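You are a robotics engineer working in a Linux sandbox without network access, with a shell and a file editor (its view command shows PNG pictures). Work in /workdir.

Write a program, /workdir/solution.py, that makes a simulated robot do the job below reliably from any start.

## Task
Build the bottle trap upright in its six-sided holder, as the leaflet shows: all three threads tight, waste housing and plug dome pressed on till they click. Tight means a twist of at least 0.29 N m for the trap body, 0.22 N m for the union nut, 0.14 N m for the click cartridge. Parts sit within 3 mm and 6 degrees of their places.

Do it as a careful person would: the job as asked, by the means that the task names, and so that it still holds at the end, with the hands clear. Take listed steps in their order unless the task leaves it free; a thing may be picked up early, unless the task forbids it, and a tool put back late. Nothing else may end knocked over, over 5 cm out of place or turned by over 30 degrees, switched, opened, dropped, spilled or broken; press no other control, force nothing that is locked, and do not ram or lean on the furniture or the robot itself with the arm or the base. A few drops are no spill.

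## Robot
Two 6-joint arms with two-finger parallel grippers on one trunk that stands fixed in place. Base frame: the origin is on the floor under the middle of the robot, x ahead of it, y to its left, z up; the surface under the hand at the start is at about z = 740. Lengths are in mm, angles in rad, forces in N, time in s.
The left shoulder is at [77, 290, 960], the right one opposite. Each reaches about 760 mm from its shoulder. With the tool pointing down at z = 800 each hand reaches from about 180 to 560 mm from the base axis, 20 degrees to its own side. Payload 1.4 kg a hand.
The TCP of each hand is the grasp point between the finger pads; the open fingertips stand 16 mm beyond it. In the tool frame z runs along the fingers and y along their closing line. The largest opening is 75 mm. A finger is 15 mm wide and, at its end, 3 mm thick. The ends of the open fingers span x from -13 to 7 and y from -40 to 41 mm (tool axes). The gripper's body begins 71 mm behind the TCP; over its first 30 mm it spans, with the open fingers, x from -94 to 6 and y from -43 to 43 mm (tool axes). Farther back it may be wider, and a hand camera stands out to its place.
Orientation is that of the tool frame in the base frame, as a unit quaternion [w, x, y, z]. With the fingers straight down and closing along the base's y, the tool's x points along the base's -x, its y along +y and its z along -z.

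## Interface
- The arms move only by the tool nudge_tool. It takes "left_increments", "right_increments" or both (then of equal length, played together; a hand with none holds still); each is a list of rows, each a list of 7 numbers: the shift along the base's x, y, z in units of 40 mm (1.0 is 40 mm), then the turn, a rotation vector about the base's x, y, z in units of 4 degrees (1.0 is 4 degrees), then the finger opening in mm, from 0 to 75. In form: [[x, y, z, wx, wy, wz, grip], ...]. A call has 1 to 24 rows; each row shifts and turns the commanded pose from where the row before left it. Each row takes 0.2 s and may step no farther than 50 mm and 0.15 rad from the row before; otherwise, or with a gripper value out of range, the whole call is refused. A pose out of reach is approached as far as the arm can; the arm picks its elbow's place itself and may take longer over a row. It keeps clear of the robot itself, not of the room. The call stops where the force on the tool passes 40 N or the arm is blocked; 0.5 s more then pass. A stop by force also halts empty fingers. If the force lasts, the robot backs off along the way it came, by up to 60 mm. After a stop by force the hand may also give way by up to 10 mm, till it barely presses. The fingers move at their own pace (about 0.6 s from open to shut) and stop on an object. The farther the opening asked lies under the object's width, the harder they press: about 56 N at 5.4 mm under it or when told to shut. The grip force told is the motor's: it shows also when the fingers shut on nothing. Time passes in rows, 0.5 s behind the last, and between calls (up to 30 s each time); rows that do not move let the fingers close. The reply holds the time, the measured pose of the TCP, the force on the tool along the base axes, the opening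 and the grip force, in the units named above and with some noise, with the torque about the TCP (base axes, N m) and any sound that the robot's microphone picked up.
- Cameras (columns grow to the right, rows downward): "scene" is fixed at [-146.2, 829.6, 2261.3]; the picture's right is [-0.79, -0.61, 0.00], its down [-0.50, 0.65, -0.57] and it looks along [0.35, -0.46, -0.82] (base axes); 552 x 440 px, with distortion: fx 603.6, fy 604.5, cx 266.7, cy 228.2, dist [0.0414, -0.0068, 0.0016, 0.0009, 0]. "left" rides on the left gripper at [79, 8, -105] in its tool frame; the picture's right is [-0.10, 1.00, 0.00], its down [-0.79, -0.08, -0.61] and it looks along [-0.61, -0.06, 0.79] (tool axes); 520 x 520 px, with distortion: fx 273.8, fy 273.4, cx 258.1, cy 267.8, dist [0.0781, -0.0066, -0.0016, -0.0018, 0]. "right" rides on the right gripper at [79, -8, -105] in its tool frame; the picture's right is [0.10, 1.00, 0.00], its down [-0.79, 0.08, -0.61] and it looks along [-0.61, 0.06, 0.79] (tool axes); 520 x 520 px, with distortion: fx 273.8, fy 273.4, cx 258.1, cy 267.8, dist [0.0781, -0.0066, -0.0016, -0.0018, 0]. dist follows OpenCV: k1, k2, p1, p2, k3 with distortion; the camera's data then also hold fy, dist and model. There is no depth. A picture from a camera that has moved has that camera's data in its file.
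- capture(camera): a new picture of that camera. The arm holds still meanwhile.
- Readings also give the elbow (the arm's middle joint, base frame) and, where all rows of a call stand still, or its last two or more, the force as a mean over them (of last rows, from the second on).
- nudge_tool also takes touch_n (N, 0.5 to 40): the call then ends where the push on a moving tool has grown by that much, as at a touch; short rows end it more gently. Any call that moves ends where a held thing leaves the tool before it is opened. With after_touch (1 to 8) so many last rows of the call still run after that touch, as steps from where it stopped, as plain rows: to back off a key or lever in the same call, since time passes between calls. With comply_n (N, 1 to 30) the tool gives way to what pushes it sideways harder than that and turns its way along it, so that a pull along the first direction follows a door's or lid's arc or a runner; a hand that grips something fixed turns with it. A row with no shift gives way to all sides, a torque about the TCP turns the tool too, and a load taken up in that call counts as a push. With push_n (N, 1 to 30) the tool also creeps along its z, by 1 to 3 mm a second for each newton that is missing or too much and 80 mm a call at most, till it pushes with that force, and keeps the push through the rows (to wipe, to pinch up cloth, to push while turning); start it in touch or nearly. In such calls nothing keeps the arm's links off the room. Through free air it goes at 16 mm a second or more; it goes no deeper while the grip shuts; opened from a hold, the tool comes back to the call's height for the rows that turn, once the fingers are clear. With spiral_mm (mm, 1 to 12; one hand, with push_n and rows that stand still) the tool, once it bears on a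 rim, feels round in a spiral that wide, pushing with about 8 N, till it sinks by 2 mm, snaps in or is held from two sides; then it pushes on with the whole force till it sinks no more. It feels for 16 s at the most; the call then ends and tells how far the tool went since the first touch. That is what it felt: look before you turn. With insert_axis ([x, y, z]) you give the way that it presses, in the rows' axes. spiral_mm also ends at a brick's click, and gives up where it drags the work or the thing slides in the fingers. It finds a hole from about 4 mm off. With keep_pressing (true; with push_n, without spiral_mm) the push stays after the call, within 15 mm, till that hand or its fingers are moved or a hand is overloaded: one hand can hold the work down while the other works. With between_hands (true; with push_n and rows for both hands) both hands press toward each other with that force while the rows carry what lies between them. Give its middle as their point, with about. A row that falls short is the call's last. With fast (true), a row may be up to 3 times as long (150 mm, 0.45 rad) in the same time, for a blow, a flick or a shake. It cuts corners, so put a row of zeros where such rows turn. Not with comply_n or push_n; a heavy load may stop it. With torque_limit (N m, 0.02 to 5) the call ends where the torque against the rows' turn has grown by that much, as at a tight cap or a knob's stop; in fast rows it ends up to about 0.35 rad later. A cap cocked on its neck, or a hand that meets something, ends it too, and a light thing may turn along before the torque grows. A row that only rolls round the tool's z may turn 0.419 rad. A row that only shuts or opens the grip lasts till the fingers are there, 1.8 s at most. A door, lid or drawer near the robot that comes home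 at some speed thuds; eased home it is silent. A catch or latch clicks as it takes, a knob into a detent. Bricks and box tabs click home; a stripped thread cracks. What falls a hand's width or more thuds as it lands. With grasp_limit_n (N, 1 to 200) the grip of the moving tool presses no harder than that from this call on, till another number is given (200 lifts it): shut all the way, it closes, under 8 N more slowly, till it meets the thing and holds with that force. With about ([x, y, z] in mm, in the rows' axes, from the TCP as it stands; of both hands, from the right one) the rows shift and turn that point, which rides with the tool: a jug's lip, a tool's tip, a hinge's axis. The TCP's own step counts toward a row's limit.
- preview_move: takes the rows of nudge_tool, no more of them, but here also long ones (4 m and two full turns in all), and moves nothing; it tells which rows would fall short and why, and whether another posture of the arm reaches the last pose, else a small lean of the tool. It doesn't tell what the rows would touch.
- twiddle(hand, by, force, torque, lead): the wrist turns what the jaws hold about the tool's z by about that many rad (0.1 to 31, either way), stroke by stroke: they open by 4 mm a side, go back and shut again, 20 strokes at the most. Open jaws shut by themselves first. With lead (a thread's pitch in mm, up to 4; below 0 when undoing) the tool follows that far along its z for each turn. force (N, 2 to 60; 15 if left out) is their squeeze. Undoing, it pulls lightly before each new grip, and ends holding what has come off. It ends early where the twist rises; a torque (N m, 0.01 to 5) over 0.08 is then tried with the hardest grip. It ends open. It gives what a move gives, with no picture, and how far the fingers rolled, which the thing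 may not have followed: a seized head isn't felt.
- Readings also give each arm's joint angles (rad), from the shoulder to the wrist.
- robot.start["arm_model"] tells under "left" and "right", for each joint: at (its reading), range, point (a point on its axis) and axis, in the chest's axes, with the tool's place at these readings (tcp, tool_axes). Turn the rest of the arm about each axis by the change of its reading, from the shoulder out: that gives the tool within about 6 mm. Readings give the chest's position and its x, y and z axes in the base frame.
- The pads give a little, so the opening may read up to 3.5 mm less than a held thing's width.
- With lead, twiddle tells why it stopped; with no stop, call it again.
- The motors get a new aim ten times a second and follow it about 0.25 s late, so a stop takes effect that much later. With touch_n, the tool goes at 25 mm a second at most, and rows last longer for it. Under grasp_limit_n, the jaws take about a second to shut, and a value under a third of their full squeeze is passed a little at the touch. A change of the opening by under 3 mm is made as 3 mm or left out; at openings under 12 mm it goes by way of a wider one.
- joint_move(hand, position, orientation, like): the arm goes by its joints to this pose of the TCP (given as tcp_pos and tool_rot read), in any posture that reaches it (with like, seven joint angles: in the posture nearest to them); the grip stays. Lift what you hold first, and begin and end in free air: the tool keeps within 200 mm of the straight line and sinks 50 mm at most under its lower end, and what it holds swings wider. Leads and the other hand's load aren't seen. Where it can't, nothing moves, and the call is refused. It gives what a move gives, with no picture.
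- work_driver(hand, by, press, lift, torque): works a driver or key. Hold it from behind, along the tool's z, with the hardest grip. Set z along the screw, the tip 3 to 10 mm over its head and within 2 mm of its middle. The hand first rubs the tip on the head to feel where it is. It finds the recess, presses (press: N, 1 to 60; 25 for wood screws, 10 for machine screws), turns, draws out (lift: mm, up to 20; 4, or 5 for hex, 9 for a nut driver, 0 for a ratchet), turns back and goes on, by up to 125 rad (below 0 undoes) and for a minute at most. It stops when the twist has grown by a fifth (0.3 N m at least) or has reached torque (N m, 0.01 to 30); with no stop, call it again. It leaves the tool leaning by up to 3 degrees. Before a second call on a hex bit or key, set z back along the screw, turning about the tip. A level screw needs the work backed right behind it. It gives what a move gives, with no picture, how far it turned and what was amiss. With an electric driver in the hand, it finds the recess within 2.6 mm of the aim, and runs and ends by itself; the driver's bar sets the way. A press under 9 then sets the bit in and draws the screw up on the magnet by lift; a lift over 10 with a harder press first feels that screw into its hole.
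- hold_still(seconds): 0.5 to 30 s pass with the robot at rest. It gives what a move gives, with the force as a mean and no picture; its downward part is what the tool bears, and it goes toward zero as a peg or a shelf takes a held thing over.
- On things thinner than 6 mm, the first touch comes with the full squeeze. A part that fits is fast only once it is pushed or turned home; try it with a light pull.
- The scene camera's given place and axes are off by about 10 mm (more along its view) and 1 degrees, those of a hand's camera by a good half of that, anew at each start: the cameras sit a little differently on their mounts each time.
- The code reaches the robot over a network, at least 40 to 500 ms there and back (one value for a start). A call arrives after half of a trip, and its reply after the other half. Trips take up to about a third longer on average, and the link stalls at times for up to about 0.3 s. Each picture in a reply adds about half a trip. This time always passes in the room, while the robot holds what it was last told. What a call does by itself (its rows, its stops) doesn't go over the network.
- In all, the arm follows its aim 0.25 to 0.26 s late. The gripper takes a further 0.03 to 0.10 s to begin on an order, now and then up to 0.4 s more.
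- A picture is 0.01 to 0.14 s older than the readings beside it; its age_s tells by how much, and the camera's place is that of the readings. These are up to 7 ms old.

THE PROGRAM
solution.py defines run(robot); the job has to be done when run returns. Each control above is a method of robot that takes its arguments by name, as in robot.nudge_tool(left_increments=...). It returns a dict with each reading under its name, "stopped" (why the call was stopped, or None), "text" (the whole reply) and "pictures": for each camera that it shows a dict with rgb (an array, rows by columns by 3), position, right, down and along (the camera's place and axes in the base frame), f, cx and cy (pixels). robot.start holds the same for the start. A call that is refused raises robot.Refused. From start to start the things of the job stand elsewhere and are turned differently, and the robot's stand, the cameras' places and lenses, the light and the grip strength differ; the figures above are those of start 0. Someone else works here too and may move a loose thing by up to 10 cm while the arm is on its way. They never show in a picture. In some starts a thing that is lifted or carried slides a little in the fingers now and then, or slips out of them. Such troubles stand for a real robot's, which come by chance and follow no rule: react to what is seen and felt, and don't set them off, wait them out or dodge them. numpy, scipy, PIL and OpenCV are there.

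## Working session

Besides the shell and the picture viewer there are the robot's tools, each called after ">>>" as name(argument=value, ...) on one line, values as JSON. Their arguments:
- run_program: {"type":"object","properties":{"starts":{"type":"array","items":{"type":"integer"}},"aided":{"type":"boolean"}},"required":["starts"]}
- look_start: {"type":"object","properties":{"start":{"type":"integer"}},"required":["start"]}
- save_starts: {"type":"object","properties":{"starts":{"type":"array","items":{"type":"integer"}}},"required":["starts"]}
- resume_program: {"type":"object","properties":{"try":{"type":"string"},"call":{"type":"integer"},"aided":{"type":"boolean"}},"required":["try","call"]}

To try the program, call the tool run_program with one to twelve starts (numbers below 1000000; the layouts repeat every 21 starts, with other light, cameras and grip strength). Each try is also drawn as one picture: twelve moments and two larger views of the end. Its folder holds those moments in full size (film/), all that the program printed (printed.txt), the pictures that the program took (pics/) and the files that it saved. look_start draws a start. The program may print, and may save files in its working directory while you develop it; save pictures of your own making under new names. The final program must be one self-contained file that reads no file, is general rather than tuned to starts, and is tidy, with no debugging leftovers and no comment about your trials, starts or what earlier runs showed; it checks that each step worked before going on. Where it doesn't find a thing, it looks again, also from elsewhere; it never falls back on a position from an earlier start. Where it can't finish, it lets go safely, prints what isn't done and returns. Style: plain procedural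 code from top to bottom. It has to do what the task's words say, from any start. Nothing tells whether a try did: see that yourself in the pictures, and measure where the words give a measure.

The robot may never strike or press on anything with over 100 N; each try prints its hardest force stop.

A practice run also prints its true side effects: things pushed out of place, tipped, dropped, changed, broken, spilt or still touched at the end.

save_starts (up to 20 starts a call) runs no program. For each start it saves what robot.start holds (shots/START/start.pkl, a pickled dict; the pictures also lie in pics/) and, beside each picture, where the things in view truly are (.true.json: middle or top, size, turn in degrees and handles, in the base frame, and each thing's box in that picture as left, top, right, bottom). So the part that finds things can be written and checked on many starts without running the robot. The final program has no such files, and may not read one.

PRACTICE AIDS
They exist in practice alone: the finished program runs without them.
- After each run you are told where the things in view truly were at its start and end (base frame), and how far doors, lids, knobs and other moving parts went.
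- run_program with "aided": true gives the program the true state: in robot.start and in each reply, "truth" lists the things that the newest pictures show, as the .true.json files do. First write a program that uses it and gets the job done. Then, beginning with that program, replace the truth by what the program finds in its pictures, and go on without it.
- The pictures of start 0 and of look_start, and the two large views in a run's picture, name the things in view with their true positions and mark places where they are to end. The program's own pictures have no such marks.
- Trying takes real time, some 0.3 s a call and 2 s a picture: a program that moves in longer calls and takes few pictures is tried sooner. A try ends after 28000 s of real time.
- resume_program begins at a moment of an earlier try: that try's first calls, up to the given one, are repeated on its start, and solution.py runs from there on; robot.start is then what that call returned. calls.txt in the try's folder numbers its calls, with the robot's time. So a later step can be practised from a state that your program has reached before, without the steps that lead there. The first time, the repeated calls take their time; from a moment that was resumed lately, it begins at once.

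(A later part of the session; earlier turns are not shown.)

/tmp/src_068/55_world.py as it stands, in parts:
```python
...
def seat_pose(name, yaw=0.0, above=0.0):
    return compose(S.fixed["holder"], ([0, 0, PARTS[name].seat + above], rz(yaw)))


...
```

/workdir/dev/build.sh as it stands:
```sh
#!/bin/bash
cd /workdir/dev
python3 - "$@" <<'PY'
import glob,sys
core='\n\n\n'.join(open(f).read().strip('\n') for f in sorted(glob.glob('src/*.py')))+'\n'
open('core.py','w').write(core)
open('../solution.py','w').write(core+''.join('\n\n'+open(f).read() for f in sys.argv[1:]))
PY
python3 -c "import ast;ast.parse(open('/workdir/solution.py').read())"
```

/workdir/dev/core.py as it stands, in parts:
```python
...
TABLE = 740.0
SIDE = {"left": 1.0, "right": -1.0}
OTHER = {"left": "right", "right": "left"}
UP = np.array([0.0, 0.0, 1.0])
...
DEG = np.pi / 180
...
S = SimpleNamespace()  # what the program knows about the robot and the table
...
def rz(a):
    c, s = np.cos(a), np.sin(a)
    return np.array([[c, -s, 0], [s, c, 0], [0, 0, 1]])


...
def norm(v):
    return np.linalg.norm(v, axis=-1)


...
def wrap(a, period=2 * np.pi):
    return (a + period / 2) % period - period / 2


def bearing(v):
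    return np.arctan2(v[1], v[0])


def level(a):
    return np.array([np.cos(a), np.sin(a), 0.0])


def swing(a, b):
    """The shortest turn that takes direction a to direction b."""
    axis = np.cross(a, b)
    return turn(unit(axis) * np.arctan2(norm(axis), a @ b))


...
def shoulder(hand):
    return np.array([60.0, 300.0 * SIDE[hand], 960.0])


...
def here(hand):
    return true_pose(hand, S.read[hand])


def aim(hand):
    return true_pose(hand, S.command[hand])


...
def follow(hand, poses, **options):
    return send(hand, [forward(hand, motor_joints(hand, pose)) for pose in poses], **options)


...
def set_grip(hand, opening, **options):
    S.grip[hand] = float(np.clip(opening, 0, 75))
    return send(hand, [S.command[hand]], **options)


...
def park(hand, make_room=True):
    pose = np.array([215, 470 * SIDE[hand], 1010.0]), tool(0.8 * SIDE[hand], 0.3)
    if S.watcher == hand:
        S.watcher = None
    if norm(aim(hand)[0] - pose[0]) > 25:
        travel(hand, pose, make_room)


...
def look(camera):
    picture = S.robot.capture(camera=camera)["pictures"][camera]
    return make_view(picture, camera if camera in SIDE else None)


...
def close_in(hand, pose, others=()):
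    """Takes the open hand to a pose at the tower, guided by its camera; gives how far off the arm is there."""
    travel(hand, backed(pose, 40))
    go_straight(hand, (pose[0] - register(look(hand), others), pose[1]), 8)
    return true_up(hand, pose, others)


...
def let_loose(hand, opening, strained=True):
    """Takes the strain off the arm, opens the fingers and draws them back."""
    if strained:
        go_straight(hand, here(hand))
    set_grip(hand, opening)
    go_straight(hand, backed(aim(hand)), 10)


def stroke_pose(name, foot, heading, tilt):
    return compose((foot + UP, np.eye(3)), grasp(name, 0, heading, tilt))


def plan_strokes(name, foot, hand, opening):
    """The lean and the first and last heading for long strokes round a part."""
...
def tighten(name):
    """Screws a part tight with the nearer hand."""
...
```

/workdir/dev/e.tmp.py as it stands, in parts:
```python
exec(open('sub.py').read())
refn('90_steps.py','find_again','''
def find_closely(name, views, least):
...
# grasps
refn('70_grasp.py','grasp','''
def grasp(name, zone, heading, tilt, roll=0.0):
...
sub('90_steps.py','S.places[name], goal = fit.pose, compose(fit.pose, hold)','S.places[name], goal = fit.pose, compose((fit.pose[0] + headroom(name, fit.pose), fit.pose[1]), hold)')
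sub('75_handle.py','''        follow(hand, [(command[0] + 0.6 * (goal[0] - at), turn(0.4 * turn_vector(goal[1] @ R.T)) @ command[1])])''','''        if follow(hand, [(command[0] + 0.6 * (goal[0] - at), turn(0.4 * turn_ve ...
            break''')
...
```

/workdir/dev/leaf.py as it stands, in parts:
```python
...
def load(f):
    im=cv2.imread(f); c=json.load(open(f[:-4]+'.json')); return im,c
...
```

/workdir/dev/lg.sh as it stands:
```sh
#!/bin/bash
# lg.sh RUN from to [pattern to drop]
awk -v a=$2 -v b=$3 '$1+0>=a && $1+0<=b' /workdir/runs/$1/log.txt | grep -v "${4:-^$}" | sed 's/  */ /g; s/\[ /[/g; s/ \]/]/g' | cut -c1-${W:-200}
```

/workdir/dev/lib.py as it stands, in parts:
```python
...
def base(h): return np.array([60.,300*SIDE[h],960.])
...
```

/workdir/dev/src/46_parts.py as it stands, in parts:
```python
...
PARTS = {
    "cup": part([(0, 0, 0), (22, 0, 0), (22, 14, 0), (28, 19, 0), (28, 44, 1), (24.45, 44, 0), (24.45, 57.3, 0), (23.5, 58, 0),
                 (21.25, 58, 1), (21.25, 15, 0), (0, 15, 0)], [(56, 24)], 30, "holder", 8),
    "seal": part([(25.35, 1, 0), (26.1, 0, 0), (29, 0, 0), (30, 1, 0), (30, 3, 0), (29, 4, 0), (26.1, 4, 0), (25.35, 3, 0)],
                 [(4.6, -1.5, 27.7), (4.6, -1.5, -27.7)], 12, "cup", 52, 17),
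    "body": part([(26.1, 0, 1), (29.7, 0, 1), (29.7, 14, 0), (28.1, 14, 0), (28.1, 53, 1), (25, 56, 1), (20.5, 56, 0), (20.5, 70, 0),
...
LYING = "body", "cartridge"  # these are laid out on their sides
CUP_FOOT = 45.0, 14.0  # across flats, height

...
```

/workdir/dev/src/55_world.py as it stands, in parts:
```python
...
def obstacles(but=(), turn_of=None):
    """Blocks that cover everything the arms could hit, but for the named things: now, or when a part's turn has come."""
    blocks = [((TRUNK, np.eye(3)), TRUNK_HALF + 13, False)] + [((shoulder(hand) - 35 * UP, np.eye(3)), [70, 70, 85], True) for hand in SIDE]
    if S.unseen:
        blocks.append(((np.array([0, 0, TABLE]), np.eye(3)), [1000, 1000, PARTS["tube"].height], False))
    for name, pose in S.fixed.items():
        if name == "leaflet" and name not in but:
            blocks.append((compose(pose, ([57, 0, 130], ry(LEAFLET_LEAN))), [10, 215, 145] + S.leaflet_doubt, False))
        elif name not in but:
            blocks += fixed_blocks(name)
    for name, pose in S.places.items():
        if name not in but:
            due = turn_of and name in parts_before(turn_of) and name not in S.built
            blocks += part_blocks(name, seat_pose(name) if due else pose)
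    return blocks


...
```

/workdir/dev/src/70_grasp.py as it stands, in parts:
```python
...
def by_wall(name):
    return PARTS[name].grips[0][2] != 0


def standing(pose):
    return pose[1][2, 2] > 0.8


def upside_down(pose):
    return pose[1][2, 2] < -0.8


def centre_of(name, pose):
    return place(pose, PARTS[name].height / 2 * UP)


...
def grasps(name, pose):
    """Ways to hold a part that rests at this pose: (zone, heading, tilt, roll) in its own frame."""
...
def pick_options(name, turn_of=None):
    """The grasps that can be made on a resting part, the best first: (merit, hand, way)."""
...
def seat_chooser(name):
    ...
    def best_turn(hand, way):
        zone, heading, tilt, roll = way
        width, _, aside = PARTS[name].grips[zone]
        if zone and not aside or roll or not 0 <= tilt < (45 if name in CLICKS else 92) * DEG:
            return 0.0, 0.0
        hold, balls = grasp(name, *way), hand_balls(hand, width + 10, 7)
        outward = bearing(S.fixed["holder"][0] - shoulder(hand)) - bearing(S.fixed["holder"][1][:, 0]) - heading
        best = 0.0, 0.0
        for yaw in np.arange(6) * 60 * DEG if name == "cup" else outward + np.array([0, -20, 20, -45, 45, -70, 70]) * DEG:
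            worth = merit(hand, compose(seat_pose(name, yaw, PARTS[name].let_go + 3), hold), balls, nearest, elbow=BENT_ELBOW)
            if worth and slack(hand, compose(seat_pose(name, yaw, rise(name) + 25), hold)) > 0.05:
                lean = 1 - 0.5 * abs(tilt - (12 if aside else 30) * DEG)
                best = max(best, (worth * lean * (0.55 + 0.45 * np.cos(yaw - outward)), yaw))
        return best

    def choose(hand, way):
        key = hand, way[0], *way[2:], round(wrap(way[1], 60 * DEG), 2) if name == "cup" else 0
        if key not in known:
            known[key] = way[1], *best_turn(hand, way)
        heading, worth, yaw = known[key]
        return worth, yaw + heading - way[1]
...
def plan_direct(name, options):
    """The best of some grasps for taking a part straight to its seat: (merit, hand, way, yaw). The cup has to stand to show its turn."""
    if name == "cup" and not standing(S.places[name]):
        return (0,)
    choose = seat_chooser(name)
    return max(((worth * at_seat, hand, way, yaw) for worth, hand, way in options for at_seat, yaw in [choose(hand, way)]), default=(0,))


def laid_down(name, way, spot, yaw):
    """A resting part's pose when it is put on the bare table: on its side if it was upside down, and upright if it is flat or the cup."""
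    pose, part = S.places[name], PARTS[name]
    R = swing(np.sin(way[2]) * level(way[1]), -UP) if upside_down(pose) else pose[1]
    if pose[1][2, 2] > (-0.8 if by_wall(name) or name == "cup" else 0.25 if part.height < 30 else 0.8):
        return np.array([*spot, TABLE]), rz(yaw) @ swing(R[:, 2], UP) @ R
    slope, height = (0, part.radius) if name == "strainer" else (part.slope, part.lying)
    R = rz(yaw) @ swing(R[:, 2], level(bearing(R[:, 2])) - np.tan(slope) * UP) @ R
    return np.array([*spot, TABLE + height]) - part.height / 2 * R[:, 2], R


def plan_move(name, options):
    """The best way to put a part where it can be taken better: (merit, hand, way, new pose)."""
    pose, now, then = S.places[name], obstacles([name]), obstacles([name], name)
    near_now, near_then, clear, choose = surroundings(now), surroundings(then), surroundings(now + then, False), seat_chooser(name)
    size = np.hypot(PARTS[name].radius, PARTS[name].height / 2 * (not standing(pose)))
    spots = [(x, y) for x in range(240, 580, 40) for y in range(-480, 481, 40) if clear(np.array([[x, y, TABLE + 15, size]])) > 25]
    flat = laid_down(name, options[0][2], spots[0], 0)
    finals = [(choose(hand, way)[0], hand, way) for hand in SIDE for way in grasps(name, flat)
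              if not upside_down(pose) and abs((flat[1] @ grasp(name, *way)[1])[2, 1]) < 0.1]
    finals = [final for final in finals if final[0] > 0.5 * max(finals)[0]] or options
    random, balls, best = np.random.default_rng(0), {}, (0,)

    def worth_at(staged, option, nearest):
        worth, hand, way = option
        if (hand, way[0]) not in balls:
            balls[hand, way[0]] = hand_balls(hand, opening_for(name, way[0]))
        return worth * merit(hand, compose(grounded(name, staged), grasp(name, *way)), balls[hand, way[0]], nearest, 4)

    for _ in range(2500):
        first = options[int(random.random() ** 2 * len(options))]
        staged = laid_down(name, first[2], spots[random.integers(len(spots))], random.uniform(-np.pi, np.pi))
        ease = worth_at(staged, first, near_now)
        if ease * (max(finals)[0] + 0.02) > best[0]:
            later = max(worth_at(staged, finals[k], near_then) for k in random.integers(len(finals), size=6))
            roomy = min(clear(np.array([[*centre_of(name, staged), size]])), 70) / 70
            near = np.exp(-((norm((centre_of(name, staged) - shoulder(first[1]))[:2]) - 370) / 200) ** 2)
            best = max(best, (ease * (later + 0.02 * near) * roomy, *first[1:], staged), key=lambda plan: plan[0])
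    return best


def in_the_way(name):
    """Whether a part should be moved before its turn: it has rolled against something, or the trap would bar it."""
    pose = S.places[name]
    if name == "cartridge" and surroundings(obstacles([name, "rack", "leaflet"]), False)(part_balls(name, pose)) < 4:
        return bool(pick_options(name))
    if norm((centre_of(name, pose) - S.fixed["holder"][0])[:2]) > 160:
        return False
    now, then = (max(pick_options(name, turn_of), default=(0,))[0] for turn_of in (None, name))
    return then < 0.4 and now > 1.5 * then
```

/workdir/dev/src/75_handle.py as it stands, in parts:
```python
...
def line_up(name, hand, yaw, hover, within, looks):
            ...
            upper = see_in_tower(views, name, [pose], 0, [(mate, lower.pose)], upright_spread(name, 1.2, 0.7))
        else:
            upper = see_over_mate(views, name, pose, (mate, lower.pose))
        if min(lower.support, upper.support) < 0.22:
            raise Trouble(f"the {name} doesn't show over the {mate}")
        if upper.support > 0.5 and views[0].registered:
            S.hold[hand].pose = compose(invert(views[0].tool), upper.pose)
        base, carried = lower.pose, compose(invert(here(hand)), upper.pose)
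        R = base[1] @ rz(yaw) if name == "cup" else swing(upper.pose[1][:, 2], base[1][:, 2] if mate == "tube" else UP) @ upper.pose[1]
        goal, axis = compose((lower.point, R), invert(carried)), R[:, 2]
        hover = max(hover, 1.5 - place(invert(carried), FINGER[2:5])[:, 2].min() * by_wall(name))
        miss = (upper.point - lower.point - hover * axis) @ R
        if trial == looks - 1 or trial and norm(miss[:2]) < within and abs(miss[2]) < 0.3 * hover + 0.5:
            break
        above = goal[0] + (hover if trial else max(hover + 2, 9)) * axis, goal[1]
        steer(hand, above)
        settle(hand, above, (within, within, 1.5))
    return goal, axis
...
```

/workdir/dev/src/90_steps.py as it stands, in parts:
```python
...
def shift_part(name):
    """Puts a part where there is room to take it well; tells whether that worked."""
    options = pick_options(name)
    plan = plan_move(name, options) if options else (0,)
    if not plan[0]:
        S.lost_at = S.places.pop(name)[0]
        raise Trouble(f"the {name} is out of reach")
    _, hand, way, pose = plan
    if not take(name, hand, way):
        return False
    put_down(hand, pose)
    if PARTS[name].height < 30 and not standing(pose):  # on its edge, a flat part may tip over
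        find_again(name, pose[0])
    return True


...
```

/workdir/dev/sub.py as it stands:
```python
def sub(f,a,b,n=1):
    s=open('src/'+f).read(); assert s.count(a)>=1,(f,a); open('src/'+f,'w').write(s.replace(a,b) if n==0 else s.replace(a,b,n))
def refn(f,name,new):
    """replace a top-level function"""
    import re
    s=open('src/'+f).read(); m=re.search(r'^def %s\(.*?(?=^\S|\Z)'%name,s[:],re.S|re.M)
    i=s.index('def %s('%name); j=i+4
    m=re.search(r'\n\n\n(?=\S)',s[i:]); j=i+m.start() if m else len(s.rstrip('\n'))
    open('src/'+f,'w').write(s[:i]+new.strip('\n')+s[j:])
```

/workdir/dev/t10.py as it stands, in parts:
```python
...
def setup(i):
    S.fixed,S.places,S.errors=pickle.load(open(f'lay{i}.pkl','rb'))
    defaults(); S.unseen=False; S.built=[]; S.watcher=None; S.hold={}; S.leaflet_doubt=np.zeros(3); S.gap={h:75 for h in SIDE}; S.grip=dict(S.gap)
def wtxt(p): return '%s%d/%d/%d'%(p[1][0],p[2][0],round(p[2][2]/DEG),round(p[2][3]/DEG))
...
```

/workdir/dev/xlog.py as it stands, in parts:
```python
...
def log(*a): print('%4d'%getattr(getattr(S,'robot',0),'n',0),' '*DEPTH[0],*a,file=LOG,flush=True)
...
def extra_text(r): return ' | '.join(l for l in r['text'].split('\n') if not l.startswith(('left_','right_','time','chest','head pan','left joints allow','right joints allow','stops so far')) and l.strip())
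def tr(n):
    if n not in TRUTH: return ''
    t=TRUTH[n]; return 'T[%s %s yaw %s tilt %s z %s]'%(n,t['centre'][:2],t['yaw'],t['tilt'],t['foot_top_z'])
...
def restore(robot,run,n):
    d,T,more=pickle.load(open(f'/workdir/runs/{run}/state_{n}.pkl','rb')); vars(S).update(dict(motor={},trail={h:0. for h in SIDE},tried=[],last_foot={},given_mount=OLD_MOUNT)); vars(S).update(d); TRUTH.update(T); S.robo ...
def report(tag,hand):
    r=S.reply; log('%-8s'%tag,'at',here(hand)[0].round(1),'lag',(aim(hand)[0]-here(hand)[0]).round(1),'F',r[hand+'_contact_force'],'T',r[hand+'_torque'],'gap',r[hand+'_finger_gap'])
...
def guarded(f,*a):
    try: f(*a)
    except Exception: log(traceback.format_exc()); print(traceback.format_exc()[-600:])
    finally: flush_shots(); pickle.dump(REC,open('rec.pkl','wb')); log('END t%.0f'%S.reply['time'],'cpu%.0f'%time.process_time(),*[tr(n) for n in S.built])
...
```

View /workdir/start0/pics/000_scene.png

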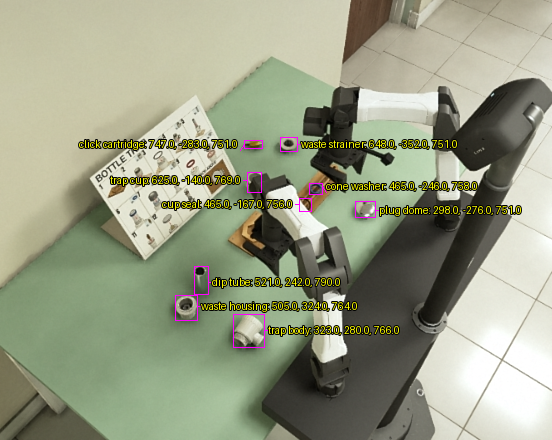

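```bash
cd /workdir; python3 -c "
import json,glob
for f in glob.glob('shots/4/pics/*scene*true.json'):
    for t in json.load(open(f))['things']: print(t)
" | cut -c1-300; cat dev/leaf.py; ls runs | head -12; ls dev/*.png; ls pics
```

```text
{'name': 'trap cup', 'centre': [582.0, 220.0, 769.0], 'size': [56.0, 56.0, 58.0], 'yaw': -92.0, 'tilt': 0, 'foot_top_z': [740.0, 798.0], 'box': [191, 149, 210, 172]}
{'name': 'cup seal', 'centre': [465.0, -67.0, 756.0], 'size': [60.0, 60.0, 4.0], 'yaw': -90.0, 'tilt': 0, 'foot_top_z': [754.0, 758.0], 'box': [276, 184, 295, 201]}
{'name': 'dip tube', 'centre': [535.0, 350.0, 790.0], 'size': [32.0, 32.0, 100.0], 'yaw': 80.0, 'tilt': 0, 'foot_top_z': [740.0, 840.0], 'box': [153, 157, 168, 181]}
{'name': 'cone washer', 'centre': [461.0, -156.0, 758.0], 'size': [41.0, 41.0, 8.0], 'yaw': -90.0, 'tilt': 0, 'foot_top_z': [754.0, 762.0], 'box': [307, 187, 320, 199]}
{'name': 'basin gasket', 'centre': [565.0, -330.0, 744.0], 'size': [58.0, 58.0, 8.0], 'yaw': -114.0, 'tilt': 0, 'foot_top_z': [740.0, 748.0], 'box': [352, 162, 369, 177]}
{'name': 'waste strainer', 'centre': [386.0, 62.0, 751.0], 'size': [60.0, 60.0, 22.0], 'yaw': -11.0, 'tilt': 0, 'foot_top_z': [740.0, 762.0], 'box': [236, 205, 255, 222]}
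{'name': 'trap body', 'centre': [376.0, 333.0, 766.0], 'size': [77.0, 60.0, 72.0], 'yaw': -132.0, 'tilt': 92, 'foot_top_z': [725.0, 806.0], 'box': [140, 198, 170, 227]}
{'name': 'union nut', 'centre': [645.0, 116.0, 752.0], 'size': [52.0, 52.0, 24.0], 'yaw': 27.0, 'tilt': 0, 'foot_top_z': [740.0, 764.0], 'box': [225, 143, 241, 158]}
{'name': 'waste housing', 'centre': [482.0, 447.0, 764.0], 'size': [58.0, 58.0, 49.0], 'yaw': -172.0, 'tilt': 0, 'foot_top_z': [740.0, 789.0], 'box': [115, 175, 137, 195]}
{'name': 'click cartridge', 'centre': [638.0, -213.0, 751.0], 'size': [22.0, 22.0, 58.0], 'yaw': 82.0, 'tilt': 90, 'foot_top_z': [740.0, 762.0], 'box': [316, 148, 334, 156]}
{'name': 'plug dome', 'centre': [599.0, -86.0, 751.0], 'size': [58.0, 58.0, 22.0], 'yaw': -59.0, 'tilt': 0, 'foot_top_z': [740.0, 762.0], 'box': [281, 153, 298, 167]}
import cv2,json,numpy as np,glob
def load(f):
    im=cv2.imread(f); c=json.load(open(f[:-4]+'.json')); return im,c
def proj(c,P):
    d=P-np.array(c['position']); x=d@np.array(c['right']); y=d@np.array(c['down']); z=d@np.array(c['along'])
    x=x/z;y=y/z;k1,k2,p1,p2,k3=c['dist'];r2=x*x+y*y;k=1+k1*r2+k2*r2*r2
    return np.stack([c['f']*(x*k+2*p1*x*y+p2*(r2+2*x*x))+c['cx'],c['fy']*(y*k+p1*(r2+2*y*y)+2*p2*x*y)+c['cy']],-1)
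if __name__=='__main__':
    im=cv2.imread('runs/004_start4/pics/004_left.png')
    a=cv2.resize(cv2.rotate(im[30:300,0:330],cv2.ROTATE_180),None,fx=4,fy=4,interpolation=cv2.INTER_LANCZOS4)
    cv2.imwrite('dev/a.png',a)
    im=cv2.imread('runs/004_start4/pics/012_left.png')
    a=cv2.resize(cv2.rotate(im[45:310,40:400],cv2.ROTATE_180),None,fx=4,fy=4,interpolation=cv2.INTER_LANCZOS4)
    cv2.imwrite('dev/b.png',a)
002_start1
004_start4
005_start4
006_start1
006_start3
006_start4
006_start8
007_start4
007_start8
008_start19
008_start8
009_start19
dev/a.png
dev/a1.png
dev/a3.png
dev/a4.png
dev/a8.png
dev/b.png
dev/m0.png
dev/m12.png
dev/m18.png
dev/m6.png
```

```bash
cd /workdir; python3 dev/leaf.py
```

```text
(no output)
```

View /workdir/dev/b.png

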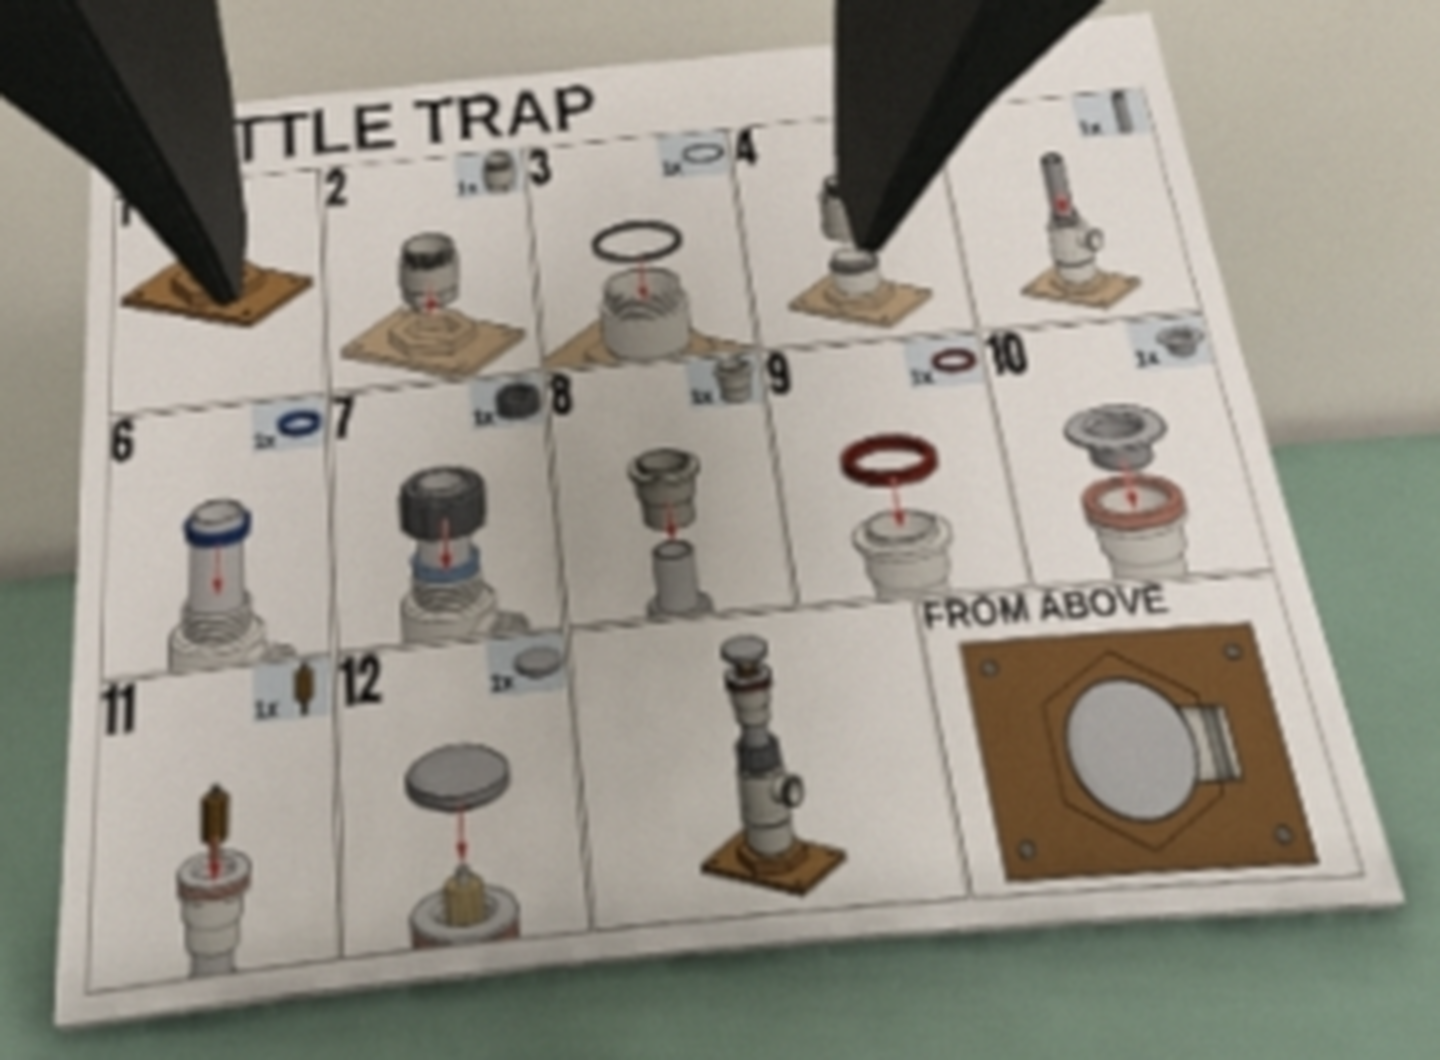

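```bash
cd /workdir/dev; export OMP_NUM_THREADS=1; cat > t49.py <<'E'
import pickle,glob,re,numpy as np
for d in sorted(glob.glob('/workdir/runs/068_*')+glob.glob('/workdir/runs/055_*')+glob.glob('/workdir/runs/052_*')):
    st={}
    try: L=open(d+'/log.txt').read().split('\n')
    except: continue
    ks=[(int(l.split()[0]),l.split()[2],l.split()[3]) for l in L if '=====' in l]
    def T(stage,name,last=False):
        k=[k for k,s,n in ks if s==stage and n==name]
        return pickle.load(open(d+'/state_%d.pkl'%k[-1 if last else 0],'rb')) if k else None
    a,b,c=T('tighten','body'),T('build_in','tube'),T('build_in','housing'); e=re.search(r'END.*T\[body \[.*?\] yaw (\S+)',L[-2])
    if not(a and b and c): continue
    deg=[l.split()[3] for l in L if 'screwed body' in l]
    w=lambda x:(x+180)%360-180
    y0=a[1]['body']['yaw']; c0=a[1]['cup']['yaw']; bel=np.degrees(np.arctan2(*a[0]['places']['body'][1][1::-1,0]))
    print(d[-12:],'placed',y0,'believed %+.0f'%w(bel-y0),'tight %+.0f'%w(b[1]['body']['yaw']-y0),'cup %+.0f'%w(b[1]['cup']['yaw']-c0),'after nut %+.0f'%w(c[1]['body']['yaw']-y0),'cup %+.0f'%w(c[1]['cup']['yaw']-c0),'end',e and '%+.0f'%w(float(e.group(1))-y0),deg,'cup0',w(6*c0)/6)
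E
python3 t49.py
```

```text
/052_start49 placed 1.0 believed +0 tight -3 cup -2 after nut -7 cup -2 end -7 ['741'] cup0 29.0
/052_start50 placed 32.0 believed +2 tight -7 cup -4 after nut -10 cup -4 end -7 ['140'] cup0 -29.0
/052_start51 placed 50.0 believed -1 tight -9 cup -3 after nut -14 cup -3 end -11 ['738'] cup0 -30.0
/052_start52 placed 52.0 believed -1 tight -9 cup -3 after nut -12 cup -3 end -9 ['739'] cup0 -30.0
/052_start53 placed 51.0 believed +1 tight -7 cup -3 after nut -12 cup -3 end -9 ['737'] cup0 -30.0
/052_start56 placed 85.0 believed -1 tight -10 cup -3 after nut -13 cup -3 end -10 ['738'] cup0 -30.0
/052_start57 placed 51.0 believed +0 tight -6 cup -3 after nut -9 cup -3 end -6 ['733'] cup0 -30.0
/052_start59 placed 41.0 believed +1 tight -9 cup -3 after nut -14 cup -4 end -10 ['740'] cup0 -29.0
/052_start61 placed 109.0 believed -1 tight -5 cup -3 after nut -8 cup -3 end -5 ['733'] cup0 -30.0
/052_start62 placed 22.0 believed -10 tight -5 cup -3 after nut -9 cup -3 end -7 ['734'] cup0 -15.0
/055_start46 placed 49.0 believed +2 tight -5 cup -3 after nut -9 cup -3 end -6 ['736'] cup0 -30.0
/055_start47 placed 77.0 believed -1 tight -108 cup -3 after nut -111 cup -3 end -108 ['840'] cup0 -30.0
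/055_start49 placed 1.0 believed +1 tight -4 cup -3 after nut -9 cup -3 end -7 ['742'] cup0 -30.0
/055_start53 placed 51.0 believed +1 tight -4 cup -1 after nut -8 cup -2 end -5 ['734'] cup0 29.0
/055_start55 placed 91.0 believed -2 tight -7 cup -3 after nut -8 cup -3 end -5 ['760'] cup0 -30.0
/055_start58 placed 83.0 believed +0 tight -5 cup -3 after nut -8 cup -2 end +130 ['733'] cup0 -15.0
/055_start60 placed 34.0 believed -0 tight -5 cup -4 after nut -10 cup -4 end -7 ['735'] cup0 -29.0
/055_start63 placed 42.0 believed +1 tight -5 cup -3 after nut -10 cup -3 end -8 ['763'] cup0 -30.0
/055_start66 placed 85.0 believed -2 tight -6 cup -3 after nut -9 cup -3 end -6 ['734'] cup0 -15.0
/055_start72 placed 51.0 believed -2 tight -5 cup -2 after nut -9 cup -3 end -6 ['732'] cup0 -30.0
/055_start73 placed 52.0 believed -1 tight -5 cup -3 after nut -7 cup -2 end -5 ['732'] cup0 -30.0
/055_start83 placed 25.0 believed -0 tight -6 cup -4 after nut -11 cup -4 end -8 ['734'] cup0 -14.0
068_start100 placed 85.0 believed -2 tight -10 cup -3 after nut -13 cup -3 end -10 ['739'] cup0 -15.0
068_start101 placed 42.0 believed +0 tight -11 cup -5 after nut -16 cup -5 end -13 ['743'] cup0 -28.0
068_start102 placed 34.0 believed -1 tight -4 cup -3 after nut -9 cup -3 end -9 ['739'] cup0 -30.0
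068_start103 placed 110.0 believed -1 tight -5 cup -3 after nut -10 cup -4 end -6 ['734'] cup0 -29.0
068_start104 placed 26.0 believed -1 tight -9 cup -3 after nut -13 cup -3 end -10 ['737'] cup0 -15.0
068_start105 placed 41.0 believed +2 tight -4 cup -3 after nut -9 cup -3 end -6 ['731'] cup0 -30.0
068_start106 placed 42.0 believed +0 tight -6 cup -3 after nut -9 cup -3 end -7 ['733'] cup0 -30.0
068_start107 placed 49.0 believed +1 tight -5 cup -3 after nut -10 cup -3 end -6 ['731'] cup0 -30.0
/068_start97 placed 89.0 believed +0 tight -5 cup -2 after nut -9 cup -3 end -5 ['738'] cup0 -30.0
/068_start98 placed 83.0 believed +0 tight -5 cup -3 after nut -9 cup -3 end -6 ['741'] cup0 -30.0
```

```bash
cd /workdir/dev; export OMP_NUM_THREADS=1; grep -h "===== tighten body" ../runs/068_start{107,103,98}/log.txt; cat > r2.py <<'E'
CASES=[('068_start107',None),('068_start103',None),('068_start98',None)]
CASES=[(r,int([l for l in open(f'/workdir/runs/{r}/log.txt') if '===== tighten body' in l][0].split()[0])) for r,_ in CASES]
def main(robot):
    def miss(c):
        r=pickle.load(open('/workdir/runs/%s/state_%d.pkl'%c,'rb'))[0]['reply']
        return sum(norm(np.subtract(r[h+'_tcp_pos'],robot.start[h+'_tcp_pos'])) for h in SIDE)
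    more=restore(robot,*min(CASES,key=miss)); name='body'
    hand=min(SIDE,key=lambda hand: norm(S.fixed["holder"][0]-shoulder(hand))); S.watcher=None; park(OTHER[hand])
    foot,axes=S.places[name]; S.grip[hand]=72.; tilt,first,last=plan_strokes(name,foot,hand,72.); middle=(first+last)/2
    off=close_in(hand,stroke_pose(name,foot,middle,tilt))+aim(hand)[0]-here(hand)[0]
    def go(a,b,step,lift=0,**k):
        A=np.linspace(a,b,int(abs(a-b)/(step*DEG))+2)[1:]
        return follow(hand,[stroke_pose(name,foot+off+lift*UP*(i<len(A)-2),x,tilt) for i,x in enumerate(A)],**k)
    at=middle; total=0
    for stroke in range(2):
        go(at,last,6.5,2.5); set_grip(hand,0,grasp_limit_n=200); look(hand); log('gripped',S.gap[hand],tr('body'),tr('cup'))
        A=np.linspace(last,first,6)
        for a,b in zip(A,A[1:]):
            r=go(a,b,5,torque_limit=0.25); look(hand); report('ccw %.0f'%((b-last)/DEG),hand); log(r['stopped'],extra_text(r)[:100],tr('body'),tr('cup'))
            if r['stopped']: break
        at=first+wrap(bearing(-aim(hand)[1][:,0])-first); total+=at-last; set_grip(hand,72); look(hand); log('open',tr('body'),tr('cup'))
    S.places[name]=foot,rz(total)@axes
    let_loose(hand,72); tighten(name); log('final',tr('body'),tr('cup'))
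def run(robot): guarded(main,robot)
E
./build.sh xlog.py r2.py
```

```text
 232  ===== tighten body t346 cpu98
 235  ===== tighten body t352 cpu103
 260  ===== tighten body t489 cpu106
```

>>> resume_program(try="068_start107", call=232, aided=true)

```text
start 107: the program ran to its end; ended at 492 s after 81 calls; force stops 0; side effects: none; picture: runs/070_start107/film.png
truly, at the start (base frame, mm): trap cup middle [345.0, 480.0, 769.0], turned 66.0 degrees; cup seal middle [460.0, -67.0, 756.0], turned -90.0 degrees; dip tube middle [500.0, 250.0, 790.0], turned -41.0 degrees; cone washer middle [465.0, -135.0, 758.0], turned -90.0 degrees; basin gasket middle [271.0, -179.0, 744.0], turned 97.0 degrees; trap body middle [365.0, 134.0, 766.0], turned -43.0 degrees; union nut middle [499.0, 351.0, 752.0], turned 89.0 degrees; waste housing middle [709.0, 383.0, 764.0], turned -10.0 degrees; click cartridge middle [545.0, -31.0, 751.0], turned -23.0 degrees; plug dome middle [347.0, -50.0, 751.0], turned -135.0 degrees
truly, at the end (base frame, mm): trap cup middle [520.0, 100.0, 777.0], turned 27.0 degrees; cup seal middle [521.0, 100.0, 794.0], turned -41.0 degrees; dip tube middle [500.0, 250.0, 790.0], turned -41.0 degrees; cone washer middle [465.0, -135.0, 758.0], turned -90.0 degrees; basin gasket middle [271.0, -179.0, 744.0], turned 97.0 degrees; waste strainer middle [773.0, -229.0, 751.0], turned -117.0 degrees; trap body middle [526.0, 106.0, 832.0], turned 43.0 degrees; union nut middle [499.0, 351.0, 752.0], turned 89.0 degrees; waste housing middle [709.0, 383.0, 764.0], turned -10.0 degrees; click cartridge middle [545.0, -31.0, 751.0], turned -23.0 degrees; plug dome middle [347.0, -50.0, 751.0], turned -135.0 degrees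; leaflet middle [734.0, 60.0, 873.0], turned -96.0 degrees
```

```bash
cd /workdir/dev; W=230 ./lg.sh 070_start107 0 9999 "reg \|see " | sed 's/at \[[^]]*\] lag/lag/' | head -70
```

```text
 233 strokes [22. 36. -84.]
 247 gripped 39.1 T[body [526.0, 106.0] yaw 49.0 tilt 0 z [802.0, 874.0]] T[cup [521.0, 100.0] yaw 30.0 tilt 0 z [748.0, 806.0]]
 249 ccw 24 lag [0. 0. 0.] F [-3.7, 0.7, 1.7] T [-0.01, -0.02, -0.04] gap 39.1
 249 stopped in row 4 (left hand): the torque grew by the amount asked; the commanded pose is now the measured one stopped in row 4 (left hand): the torque grew by the amount asked; the commanded pose is now the mea T[body [525.0,
 251 open T[body [526.0, 107.0] yaw 53.0 tilt 1 z [802.0, 875.0]] T[cup [520.0, 100.0] yaw 31.0 tilt 1 z [748.0, 806.0]]
 254 gripped 39.1 T[body [525.0, 107.0] yaw 53.0 tilt 0 z [802.0, 874.0]] T[cup [520.0, 100.0] yaw 31.0 tilt 0 z [748.0, 806.0]]
 256 ccw 24 lag [0. 0. 0.] F [-6.5, 1.4, 0.9] T [-0.01, -0.06, -0.03] gap 39.1
 256 stopped in row 3 (left hand): the torque grew by the amount asked; the commanded pose is now the measured one stopped in row 3 (left hand): the torque grew by the amount asked; the commanded pose is now the mea T[body [525.0,
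 258 open T[body [525.0, 107.0] yaw 52.0 tilt 0 z [802.0, 874.0]] T[cup [520.0, 100.0] yaw 31.0 tilt 0 z [748.0, 806.0]]
 261 ===== tighten body t379 cpu2
 261 strokes [22. 36. -84.]
 279 send24 lag [0.4 2.6 -1.7] F [-8.0, 1.7, 0.7] T [-0.1, 0.07, 0.1] gap 38.9
 283 send24 lag [0.4 0.9 -1.6] F [-7.8, 2.6, 0.0] T [-0.05, 0.0, 0.09] gap 39.1
 287 send24 lag [1.3 1.9 -2.6] F [-7.8, 1.7, -0.5] T [-0.06, 0.05, 0.08] gap 39.1
 291 send24 lag [-0.7 1.3 -1.] F [-7.6, 2.5, 0.2] T [-0.07, -0.08, 0.12] gap 39.3
 295 send24 lag [0.2 0.9 -1.9] F [-8.5, 2.3, -0.7] T [0.04, 0.0, 0.1] gap 39.3
 300 send48 lag [-0. 1.1 -2.6] F [-5.1, 1.2, 0.7] T [-0.02, -0.05, 0.08] gap 39.3
 304 send48 lag [0. 0. 0.] F [-3.6, 1.1, -1.8] T [-0.04, -0.03, 0.04] gap 39.3
 305 send1 lag [-1.5 -0.6 -2.1] F [-2.5, 0.7, 1.3] T [0.04, 0.02, 0.08] gap 39.3
 306 send1 lag [-1.6 -0.6 -1.9] F [-1.5, -0.8, 3.9] T [0.11, 0.17, 0.43] gap 39.3
 307 send1 lag [-1.7 -0.5 -2.4] F [3.4, -4.8, 3.9] T [0.2, 0.18, 0.5] gap 39.3
 308 send1 lag [-2. -0.7 -2.] F [1.7, -2.6, 2.7] T [0.21, 0.04, 0.71] gap 39.3
 309 send1 lag [-1.8 -0.8 -2.] F [2.9, -4.0, 5.4] T [0.28, 0.1, 0.82] gap 39.3
 310 send1 lag [-0.5 -0.3 -0.7] F [3.0, -1.9, 1.8] T [0.03, 0.01, 0.06] gap 39.3
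 312 screwed body 736
 312 ===== check_seat body left t492 cpu4
 313 SEAT body 0.69 [0.7 0.2 -0.4] [0.7 0.1]
 313 final T[body [526.0, 106.0] yaw 43.0 tilt 0 z [796.0, 868.0]] T[cup [520.0, 100.0] yaw 27.0 tilt 0 z [748.0, 806.0]]
 313 END t492 cpu4 T[cup [520.0, 100.0] yaw 27.0 tilt 0 z [748.0, 806.0]] T[seal [521.0, 100.0] yaw -41.0 tilt 0 z [792.0, 796.0]] T[body [526.0, 106.0] yaw 43.0 tilt 0 z [796.0, 868.0]]
```

```bash
cd /workdir/dev; export OMP_NUM_THREADS=1; python3 - <<'E'
exec(open('sub.py').read())
sub('46_parts.py','CUP_FOOT = 45.0','OUTLET = -84 * DEG  # the body\'s turn on the holder as it is put on; two turns and a little more bring its outlet to the right\nCUP_FOOT = 45.0')
sub('55_world.py','seat_pose(name) if due','seat_pose(name, OUTLET) if due')
sub('70_grasp.py','''        for yaw in np.arange(6) * 60 * DEG if name == "cup" else outward + np.array([0, -20, 20, -45, 45, -70, 70]) * DEG:
''','''        for yaw in {"cup": np.arange(6) * 60 * DEG, "body": [OUTLET]}.get(name, outward + np.array([0, -20, 20, -45, 45, -70, 70]) * DEG):
''')
sub('70_grasp.py','''round(wrap(way[1], 60 * DEG), 2) if name == "cup" else 0
''','''{"cup": round(wrap(way[1], 60 * DEG), 2), "body": way[1]}.get(name)
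''')
refn('70_grasp.py','laid_down','''
def stands_up(name, way):
    """Whether a resting part that is taken in this way is put down upright."""
    rising = S.places[name][1][2, 2]
    if name in ("cup", "body"):
        return rising > -0.8 and abs(way[2]) < 75 * DEG
    return by_wall(name) or rising > (0.25 if PARTS[name].height < 30 else 0.8)


def laid_down(name, way, spot, yaw):
    """A resting part's pose when it is put on the bare table, upright or else on its side."""
    pose, part = S.places[name], PARTS[name]
    R = swing(np.sin(way[2]) * level(way[1]), -UP) if upside_down(pose) else pose[1]
    if stands_up(name, way):
        return np.array([*spot, TABLE]), rz(yaw) @ swing(R[:, 2], UP) @ R
    slope, height = (0, part.radius) if name == "strainer" else (part.slope, part.lying)
    R = rz(yaw) @ swing(R[:, 2], level(bearing(R[:, 2])) - np.tan(slope) * UP) @ R
    return np.array([*spot, TABLE + height]) - part.height / 2 * R[:, 2], R
''')
sub('90_steps.py','''    plan = plan_move(name, options) if options else (0,)
''','''    plan = best_move(name, options)
''')
sub('70_grasp.py','''def in_the_way(''','''def best_move(name, options):
    """The best of the moves that stand a part up and of those that don't, as plan_move gives it."""
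    kinds = [[option for option in options if stands_up(name, option[2]) == upright] for upright in (True, False)]
    return max((plan_move(name, kind) for kind in kinds if kind), key=lambda plan: plan[0], default=(0,))


def in_the_way(''')
sub('75_handle.py','''        R = base[1] @ rz(yaw) if name == "cup" else swing(upper.pose[1][:, 2], base[1][:, 2] if mate == "tube" else UP) @ upper.pose[1]
''','''        R = swing(upper.pose[1][:, 2], base[1][:, 2] if mate == "tube" else UP) @ upper.pose[1]
        R = {"cup": base[1] @ rz(yaw), "body": seat_pose(name, yaw)[1]}.get(name, R)
''')
E
./build.sh xlog.py; cat > t50.py <<'E'
import sys; A=sys.argv[1:]; sys.argv=sys.argv[:1]
exec(open('t10.py').read().split("if __name__")[0])
for i in map(int,A):
    setup(i); t0=time.time(); name='body'
    for n in ('cup','seal'): S.places[n]=seat_pose(n); S.built.append(n)
    txt=''; c=centre_of(name,S.places[name])
    for k in range(4):
        o=pick_options(name); d=plan_direct(name,o); w=d[0]
        if w>(0.3,0.1,0,0)[k]: break
        if not o: txt+=' NONE'; break
        txt+=' (%.2f|%.2f)'%(w,o[0][0])
        P=[plan_move(name,kind) if kind else (0,) for kind in [[x for x in o if stands_up(name,x[2])==u] for u in (True,False)]]
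        txt+='[%.2f %.2f]'%(P[0][0],P[1][0]); p=max(P,key=lambda p:p[0])
        if len(p)<2: txt+='FAIL'; break
        S.places[name]=p[3]; txt+=wtxt(p)+('^' if standing(p[3]) else '_')
    print(i,'r%d'%min(norm((c-shoulder(h))[:2]) for h in SIDE),txt,'%.2f'%w,wtxt(d) if w else '','hd %d'%(wrap(d[2][1]+d[3]+bearing(S.fixed['holder'][1][:,0])-bearing(S.fixed['holder'][0]-shoulder(d[1])))/DEG) if w else '','%.0fs'%(time.time()-t0),flush=True)
E
python3 t50.py 0 1 2 3 4 5 6 7 8 9 10 > o1.txt & python3 t50.py 11 12 13 14 15 16 17 18 19 20 > o2.txt; wait; cat o1.txt o2.txt
```

```text
0 r270  (0.00|0.96)[0.69 0.83]r1/138/0_ (0.00|0.98)[0.98 0.79]l0/-54/0^ 0.91 r0/30/0 hd -12 10s
1 r303  (0.00|0.98)[0.80 0.98]l0/84/0_ (0.00|0.92)[0.61 0.85]l0/84/0_ (0.00|0.76)[0.75 0.58]l0/54/0^ 0.86 l0/30/0 hd -5 15s
2 r338  (0.00|1.00)[0.85 0.66]r0/-54/0^ 0.71 r0/48/0 hd 25 5s
3 r645  (0.00|0.29)[0.00 0.04]r0/84/0_ (0.00|0.99)[1.01 0.70]l0/-48/0^ 0.90 r0/30/0 hd -18 8s
4 r322  (0.00|0.91)[0.88 0.85]l0/-48/0^ 0.86 l0/30/0 hd -15 5s
5 r299  (0.00|0.97)[0.93 0.77]l0/-48/0^ 1.00 r0/30/0 hd 6 4s
6 r565  (0.00|0.98)[0.92 0.00]l0/-48/0^ 1.00 r0/30/0 hd 7 3s
7 r406  (0.00|1.00)[0.00 1.02]l1/114/0_ (0.00|0.81)[0.65 0.67]l0/78/0_ (0.00|1.00)[0.82 0.62]r0/-54/0^ 0.87 l0/30/0 hd 34 12s
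8 r284  (0.00|0.95)[0.76 0.92]r1/126/0_ (0.00|0.99)[0.92 1.00]l1/-108/0_ (0.00|0.87)[0.80 0.78]l0/-54/0^ 1.00 r0/30/0 hd -2 15s
9 r439  (0.00|0.99)[0.00 1.00]l1/114/0_ (0.00|0.88)[0.65 0.80]l0/78/0_ (0.00|0.80)[0.70 0.65]l0/-54/0^ 0.79 l0/22/0 hd -30 12s
10 r337  (0.00|0.96)[0.92 0.47]l0/-54/0^ 0.91 l0/30/0 hd -15 7s
11 r431  (0.00|0.73)[0.73 0.55]l0/54/0^ 0.88 l0/30/0 hd -30 5s
12 r294  (0.00|0.98)[0.87 0.65]r0/-54/0^ 0.74 r0/37/0 hd 32 5s
13 r622  (0.00|0.63)[0.54 0.03]r0/-54/0^ 0.78 r0/30/0 hd -25 7s
14 r467  (0.00|0.81)[0.00 0.68]l1/114/0_ (0.00|1.00)[0.55 1.01]l0/84/0_ (0.00|0.99)[0.00 1.00]l0/84/0_ (0.00|0.97)[0.50 0.96]l0/84/0_ 0.00   16s
15 r291  (0.00|0.97)[0.73 0.96]l0/78/0_ (0.00|0.74)[0.74 0.56]l0/54/0^ 0.86 l0/30/0 hd -15 10s
16 r445  (0.00|0.99)[0.00 0.99]r1/114/0_ (0.00|0.99)[1.01 0.60]l0/-48/0^ 0.91 r0/30/0 hd -18 7s
17 r268  (0.00|0.94)[0.72 0.91]l0/90/0_ (0.00|0.93)[0.67 0.77]r1/138/0_ (0.00|0.92)[0.74 0.86]r1/138/0_ (0.00|0.95)[0.80 0.92]r1/120/0_ 0.00   18s
18 r358  (0.00|0.98)[0.00 0.97]l0/84/0_ (0.00|1.00)[0.84 1.01]r1/120/0_ (0.00|0.99)[0.68 1.00]r1/132/0_ (0.00|0.97)[0.98 0.97]l0/-54/0^ 0.00   16s
19 r416  (0.00|0.98)[0.00 0.97]l0/90/0_ (0.00|0.95)[0.00 0.92]l0/84/0_ (0.00|0.82)[0.78 0.69]l0/66/0^ 0.86 l0/30/0 hd -30 11s
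20 r551  (0.00|0.99)[0.00 1.00]r1/132/0_ (0.00|0.94)[0.89 0.91]l1/-102/0_ (0.00|1.00)[0.77 1.01]r1/114/0_ (0.00|0.99)[0.70 1.00]r1/114/0_ 0.00   15s
```

```bash
cd /workdir/dev; export OMP_NUM_THREADS=1; python3 - <<'E'
exec(open('sub.py').read())
refn('70_grasp.py','best_move','''
def best_move(name, options):
    """A move as plan_move gives it: one that stands the part up, if that can be done well."""
    best = (0,)
    for upright in True, False:
        ways = [option for option in options if stands_up(name, option[2]) == upright]
        if ways and best[0] < 0.15:
            best = max(best, plan_move(name, ways), key=lambda plan: plan[0])
    return best
''')
sub('70_grasp.py','''    finals = [(choose(hand, way)[0], hand, way) for hand in SIDE for way in grasps(name, flat)
              if not upside_down(pose)''','''    halfway = name == "body" and not standing(flat)  # it will have to be stood up next
    finals = [(float(abs(way[2]) < 55 * DEG) if halfway else choose(hand, way)[0], hand, way) for hand in SIDE for way in grasps(name, flat)
              if not upside_down(pose)''')
E
./build.sh xlog.py; python3 - <<'E'
s=open('t50.py').read()
a=s.index("        P=[plan_move"); b=s.index("        if len(p)<2")
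open('t50.py','w').write(s[:a]+"        p=best_move(name,o); txt+='[%.2f]'%p[0]\n"+s[b:])
E
python3 t50.py 0 1 2 3 4 5 6 7 8 9 10 > o1.txt & python3 t50.py 11 12 13 14 15 16 17 18 19 20 > o2.txt; wait; cat o1.txt o2.txt
```

```text
0 r270  (0.00|0.96)[0.69]l0/54/0^ 0.86 l0/30/0 hd -5 3s
1 r303  (0.00|0.98)[0.80]l0/72/0^ 0.83 l0/30/0 hd -5 2s
2 r338  (0.00|1.00)[0.85]r0/-54/0^ 0.71 r0/48/0 hd 25 3s
3 r645  (0.00|0.29)[0.20]r0/84/0_ (0.00|0.98)[1.00]l0/-48/0^ 0.92 r0/30/0 hd -18 5s
4 r322  (0.00|0.91)[0.88]l0/-48/0^ 0.86 l0/30/0 hd -15 3s
5 r299  (0.00|0.97)[0.93]l0/-48/0^ 1.00 r0/30/0 hd 6 3s
6 r565  (0.00|0.98)[0.92]l0/-48/0^ 1.00 r0/30/0 hd 7 3s
7 r406  (0.00|1.00)[1.02]l1/114/0_ (0.00|0.98)[0.91]r0/-54/0^ 0.72 r0/43/0 hd 28 4s
8 r284  (0.00|0.95)[0.76]l0/-54/0^ 0.96 r0/30/0 hd -17 3s
9 r439  (0.00|0.99)[1.01]l1/114/0_ (0.00|0.77)[0.74]l0/60/0^ 0.85 l0/30/0 hd -30 5s
10 r337  (0.00|0.96)[0.92]l0/-54/0^ 0.91 l0/30/0 hd -15 2s
11 r431  (0.00|0.73)[0.73]l0/54/0^ 0.88 l0/30/0 hd -30 3s
12 r294  (0.00|0.98)[0.87]r0/-54/0^ 0.74 r0/37/0 hd 32 2s
13 r622  (0.00|0.63)[0.54]r0/-54/0^ 0.78 r0/30/0 hd -25 2s
14 r467  (0.00|0.81)[0.83]l1/114/0_ (0.00|0.95)[0.83]r0/-42/0^ 0.91 l0/30/0 hd 29 5s
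15 r291  (0.00|0.97)[0.73]l0/66/0^ 0.88 l0/30/0 hd -30 2s
16 r445  (0.00|0.99)[1.01]r1/120/0_ (0.00|0.97)[0.81]l0/-54/0^ 0.94 r0/30/0 hd -18 5s
17 r268  (0.00|0.94)[0.72]l0/72/0^ 0.83 l0/37/0 hd -20 2s
18 r358  (0.00|0.98)[1.00]l0/84/0_ (0.00|0.92)[0.88]r0/-48/0^ 0.77 r0/30/0 hd -32 5s
19 r416  (0.00|0.98)[1.00]l0/90/0_ (0.00|0.76)[0.73]l0/48/0^ 0.84 l0/30/0 hd -30 4s
20 r551  (0.00|0.99)[1.01]r1/114/0_ (0.00|0.99)[0.77]l0/54/0^ 0.90 r0/30/0 hd -18 5s
```

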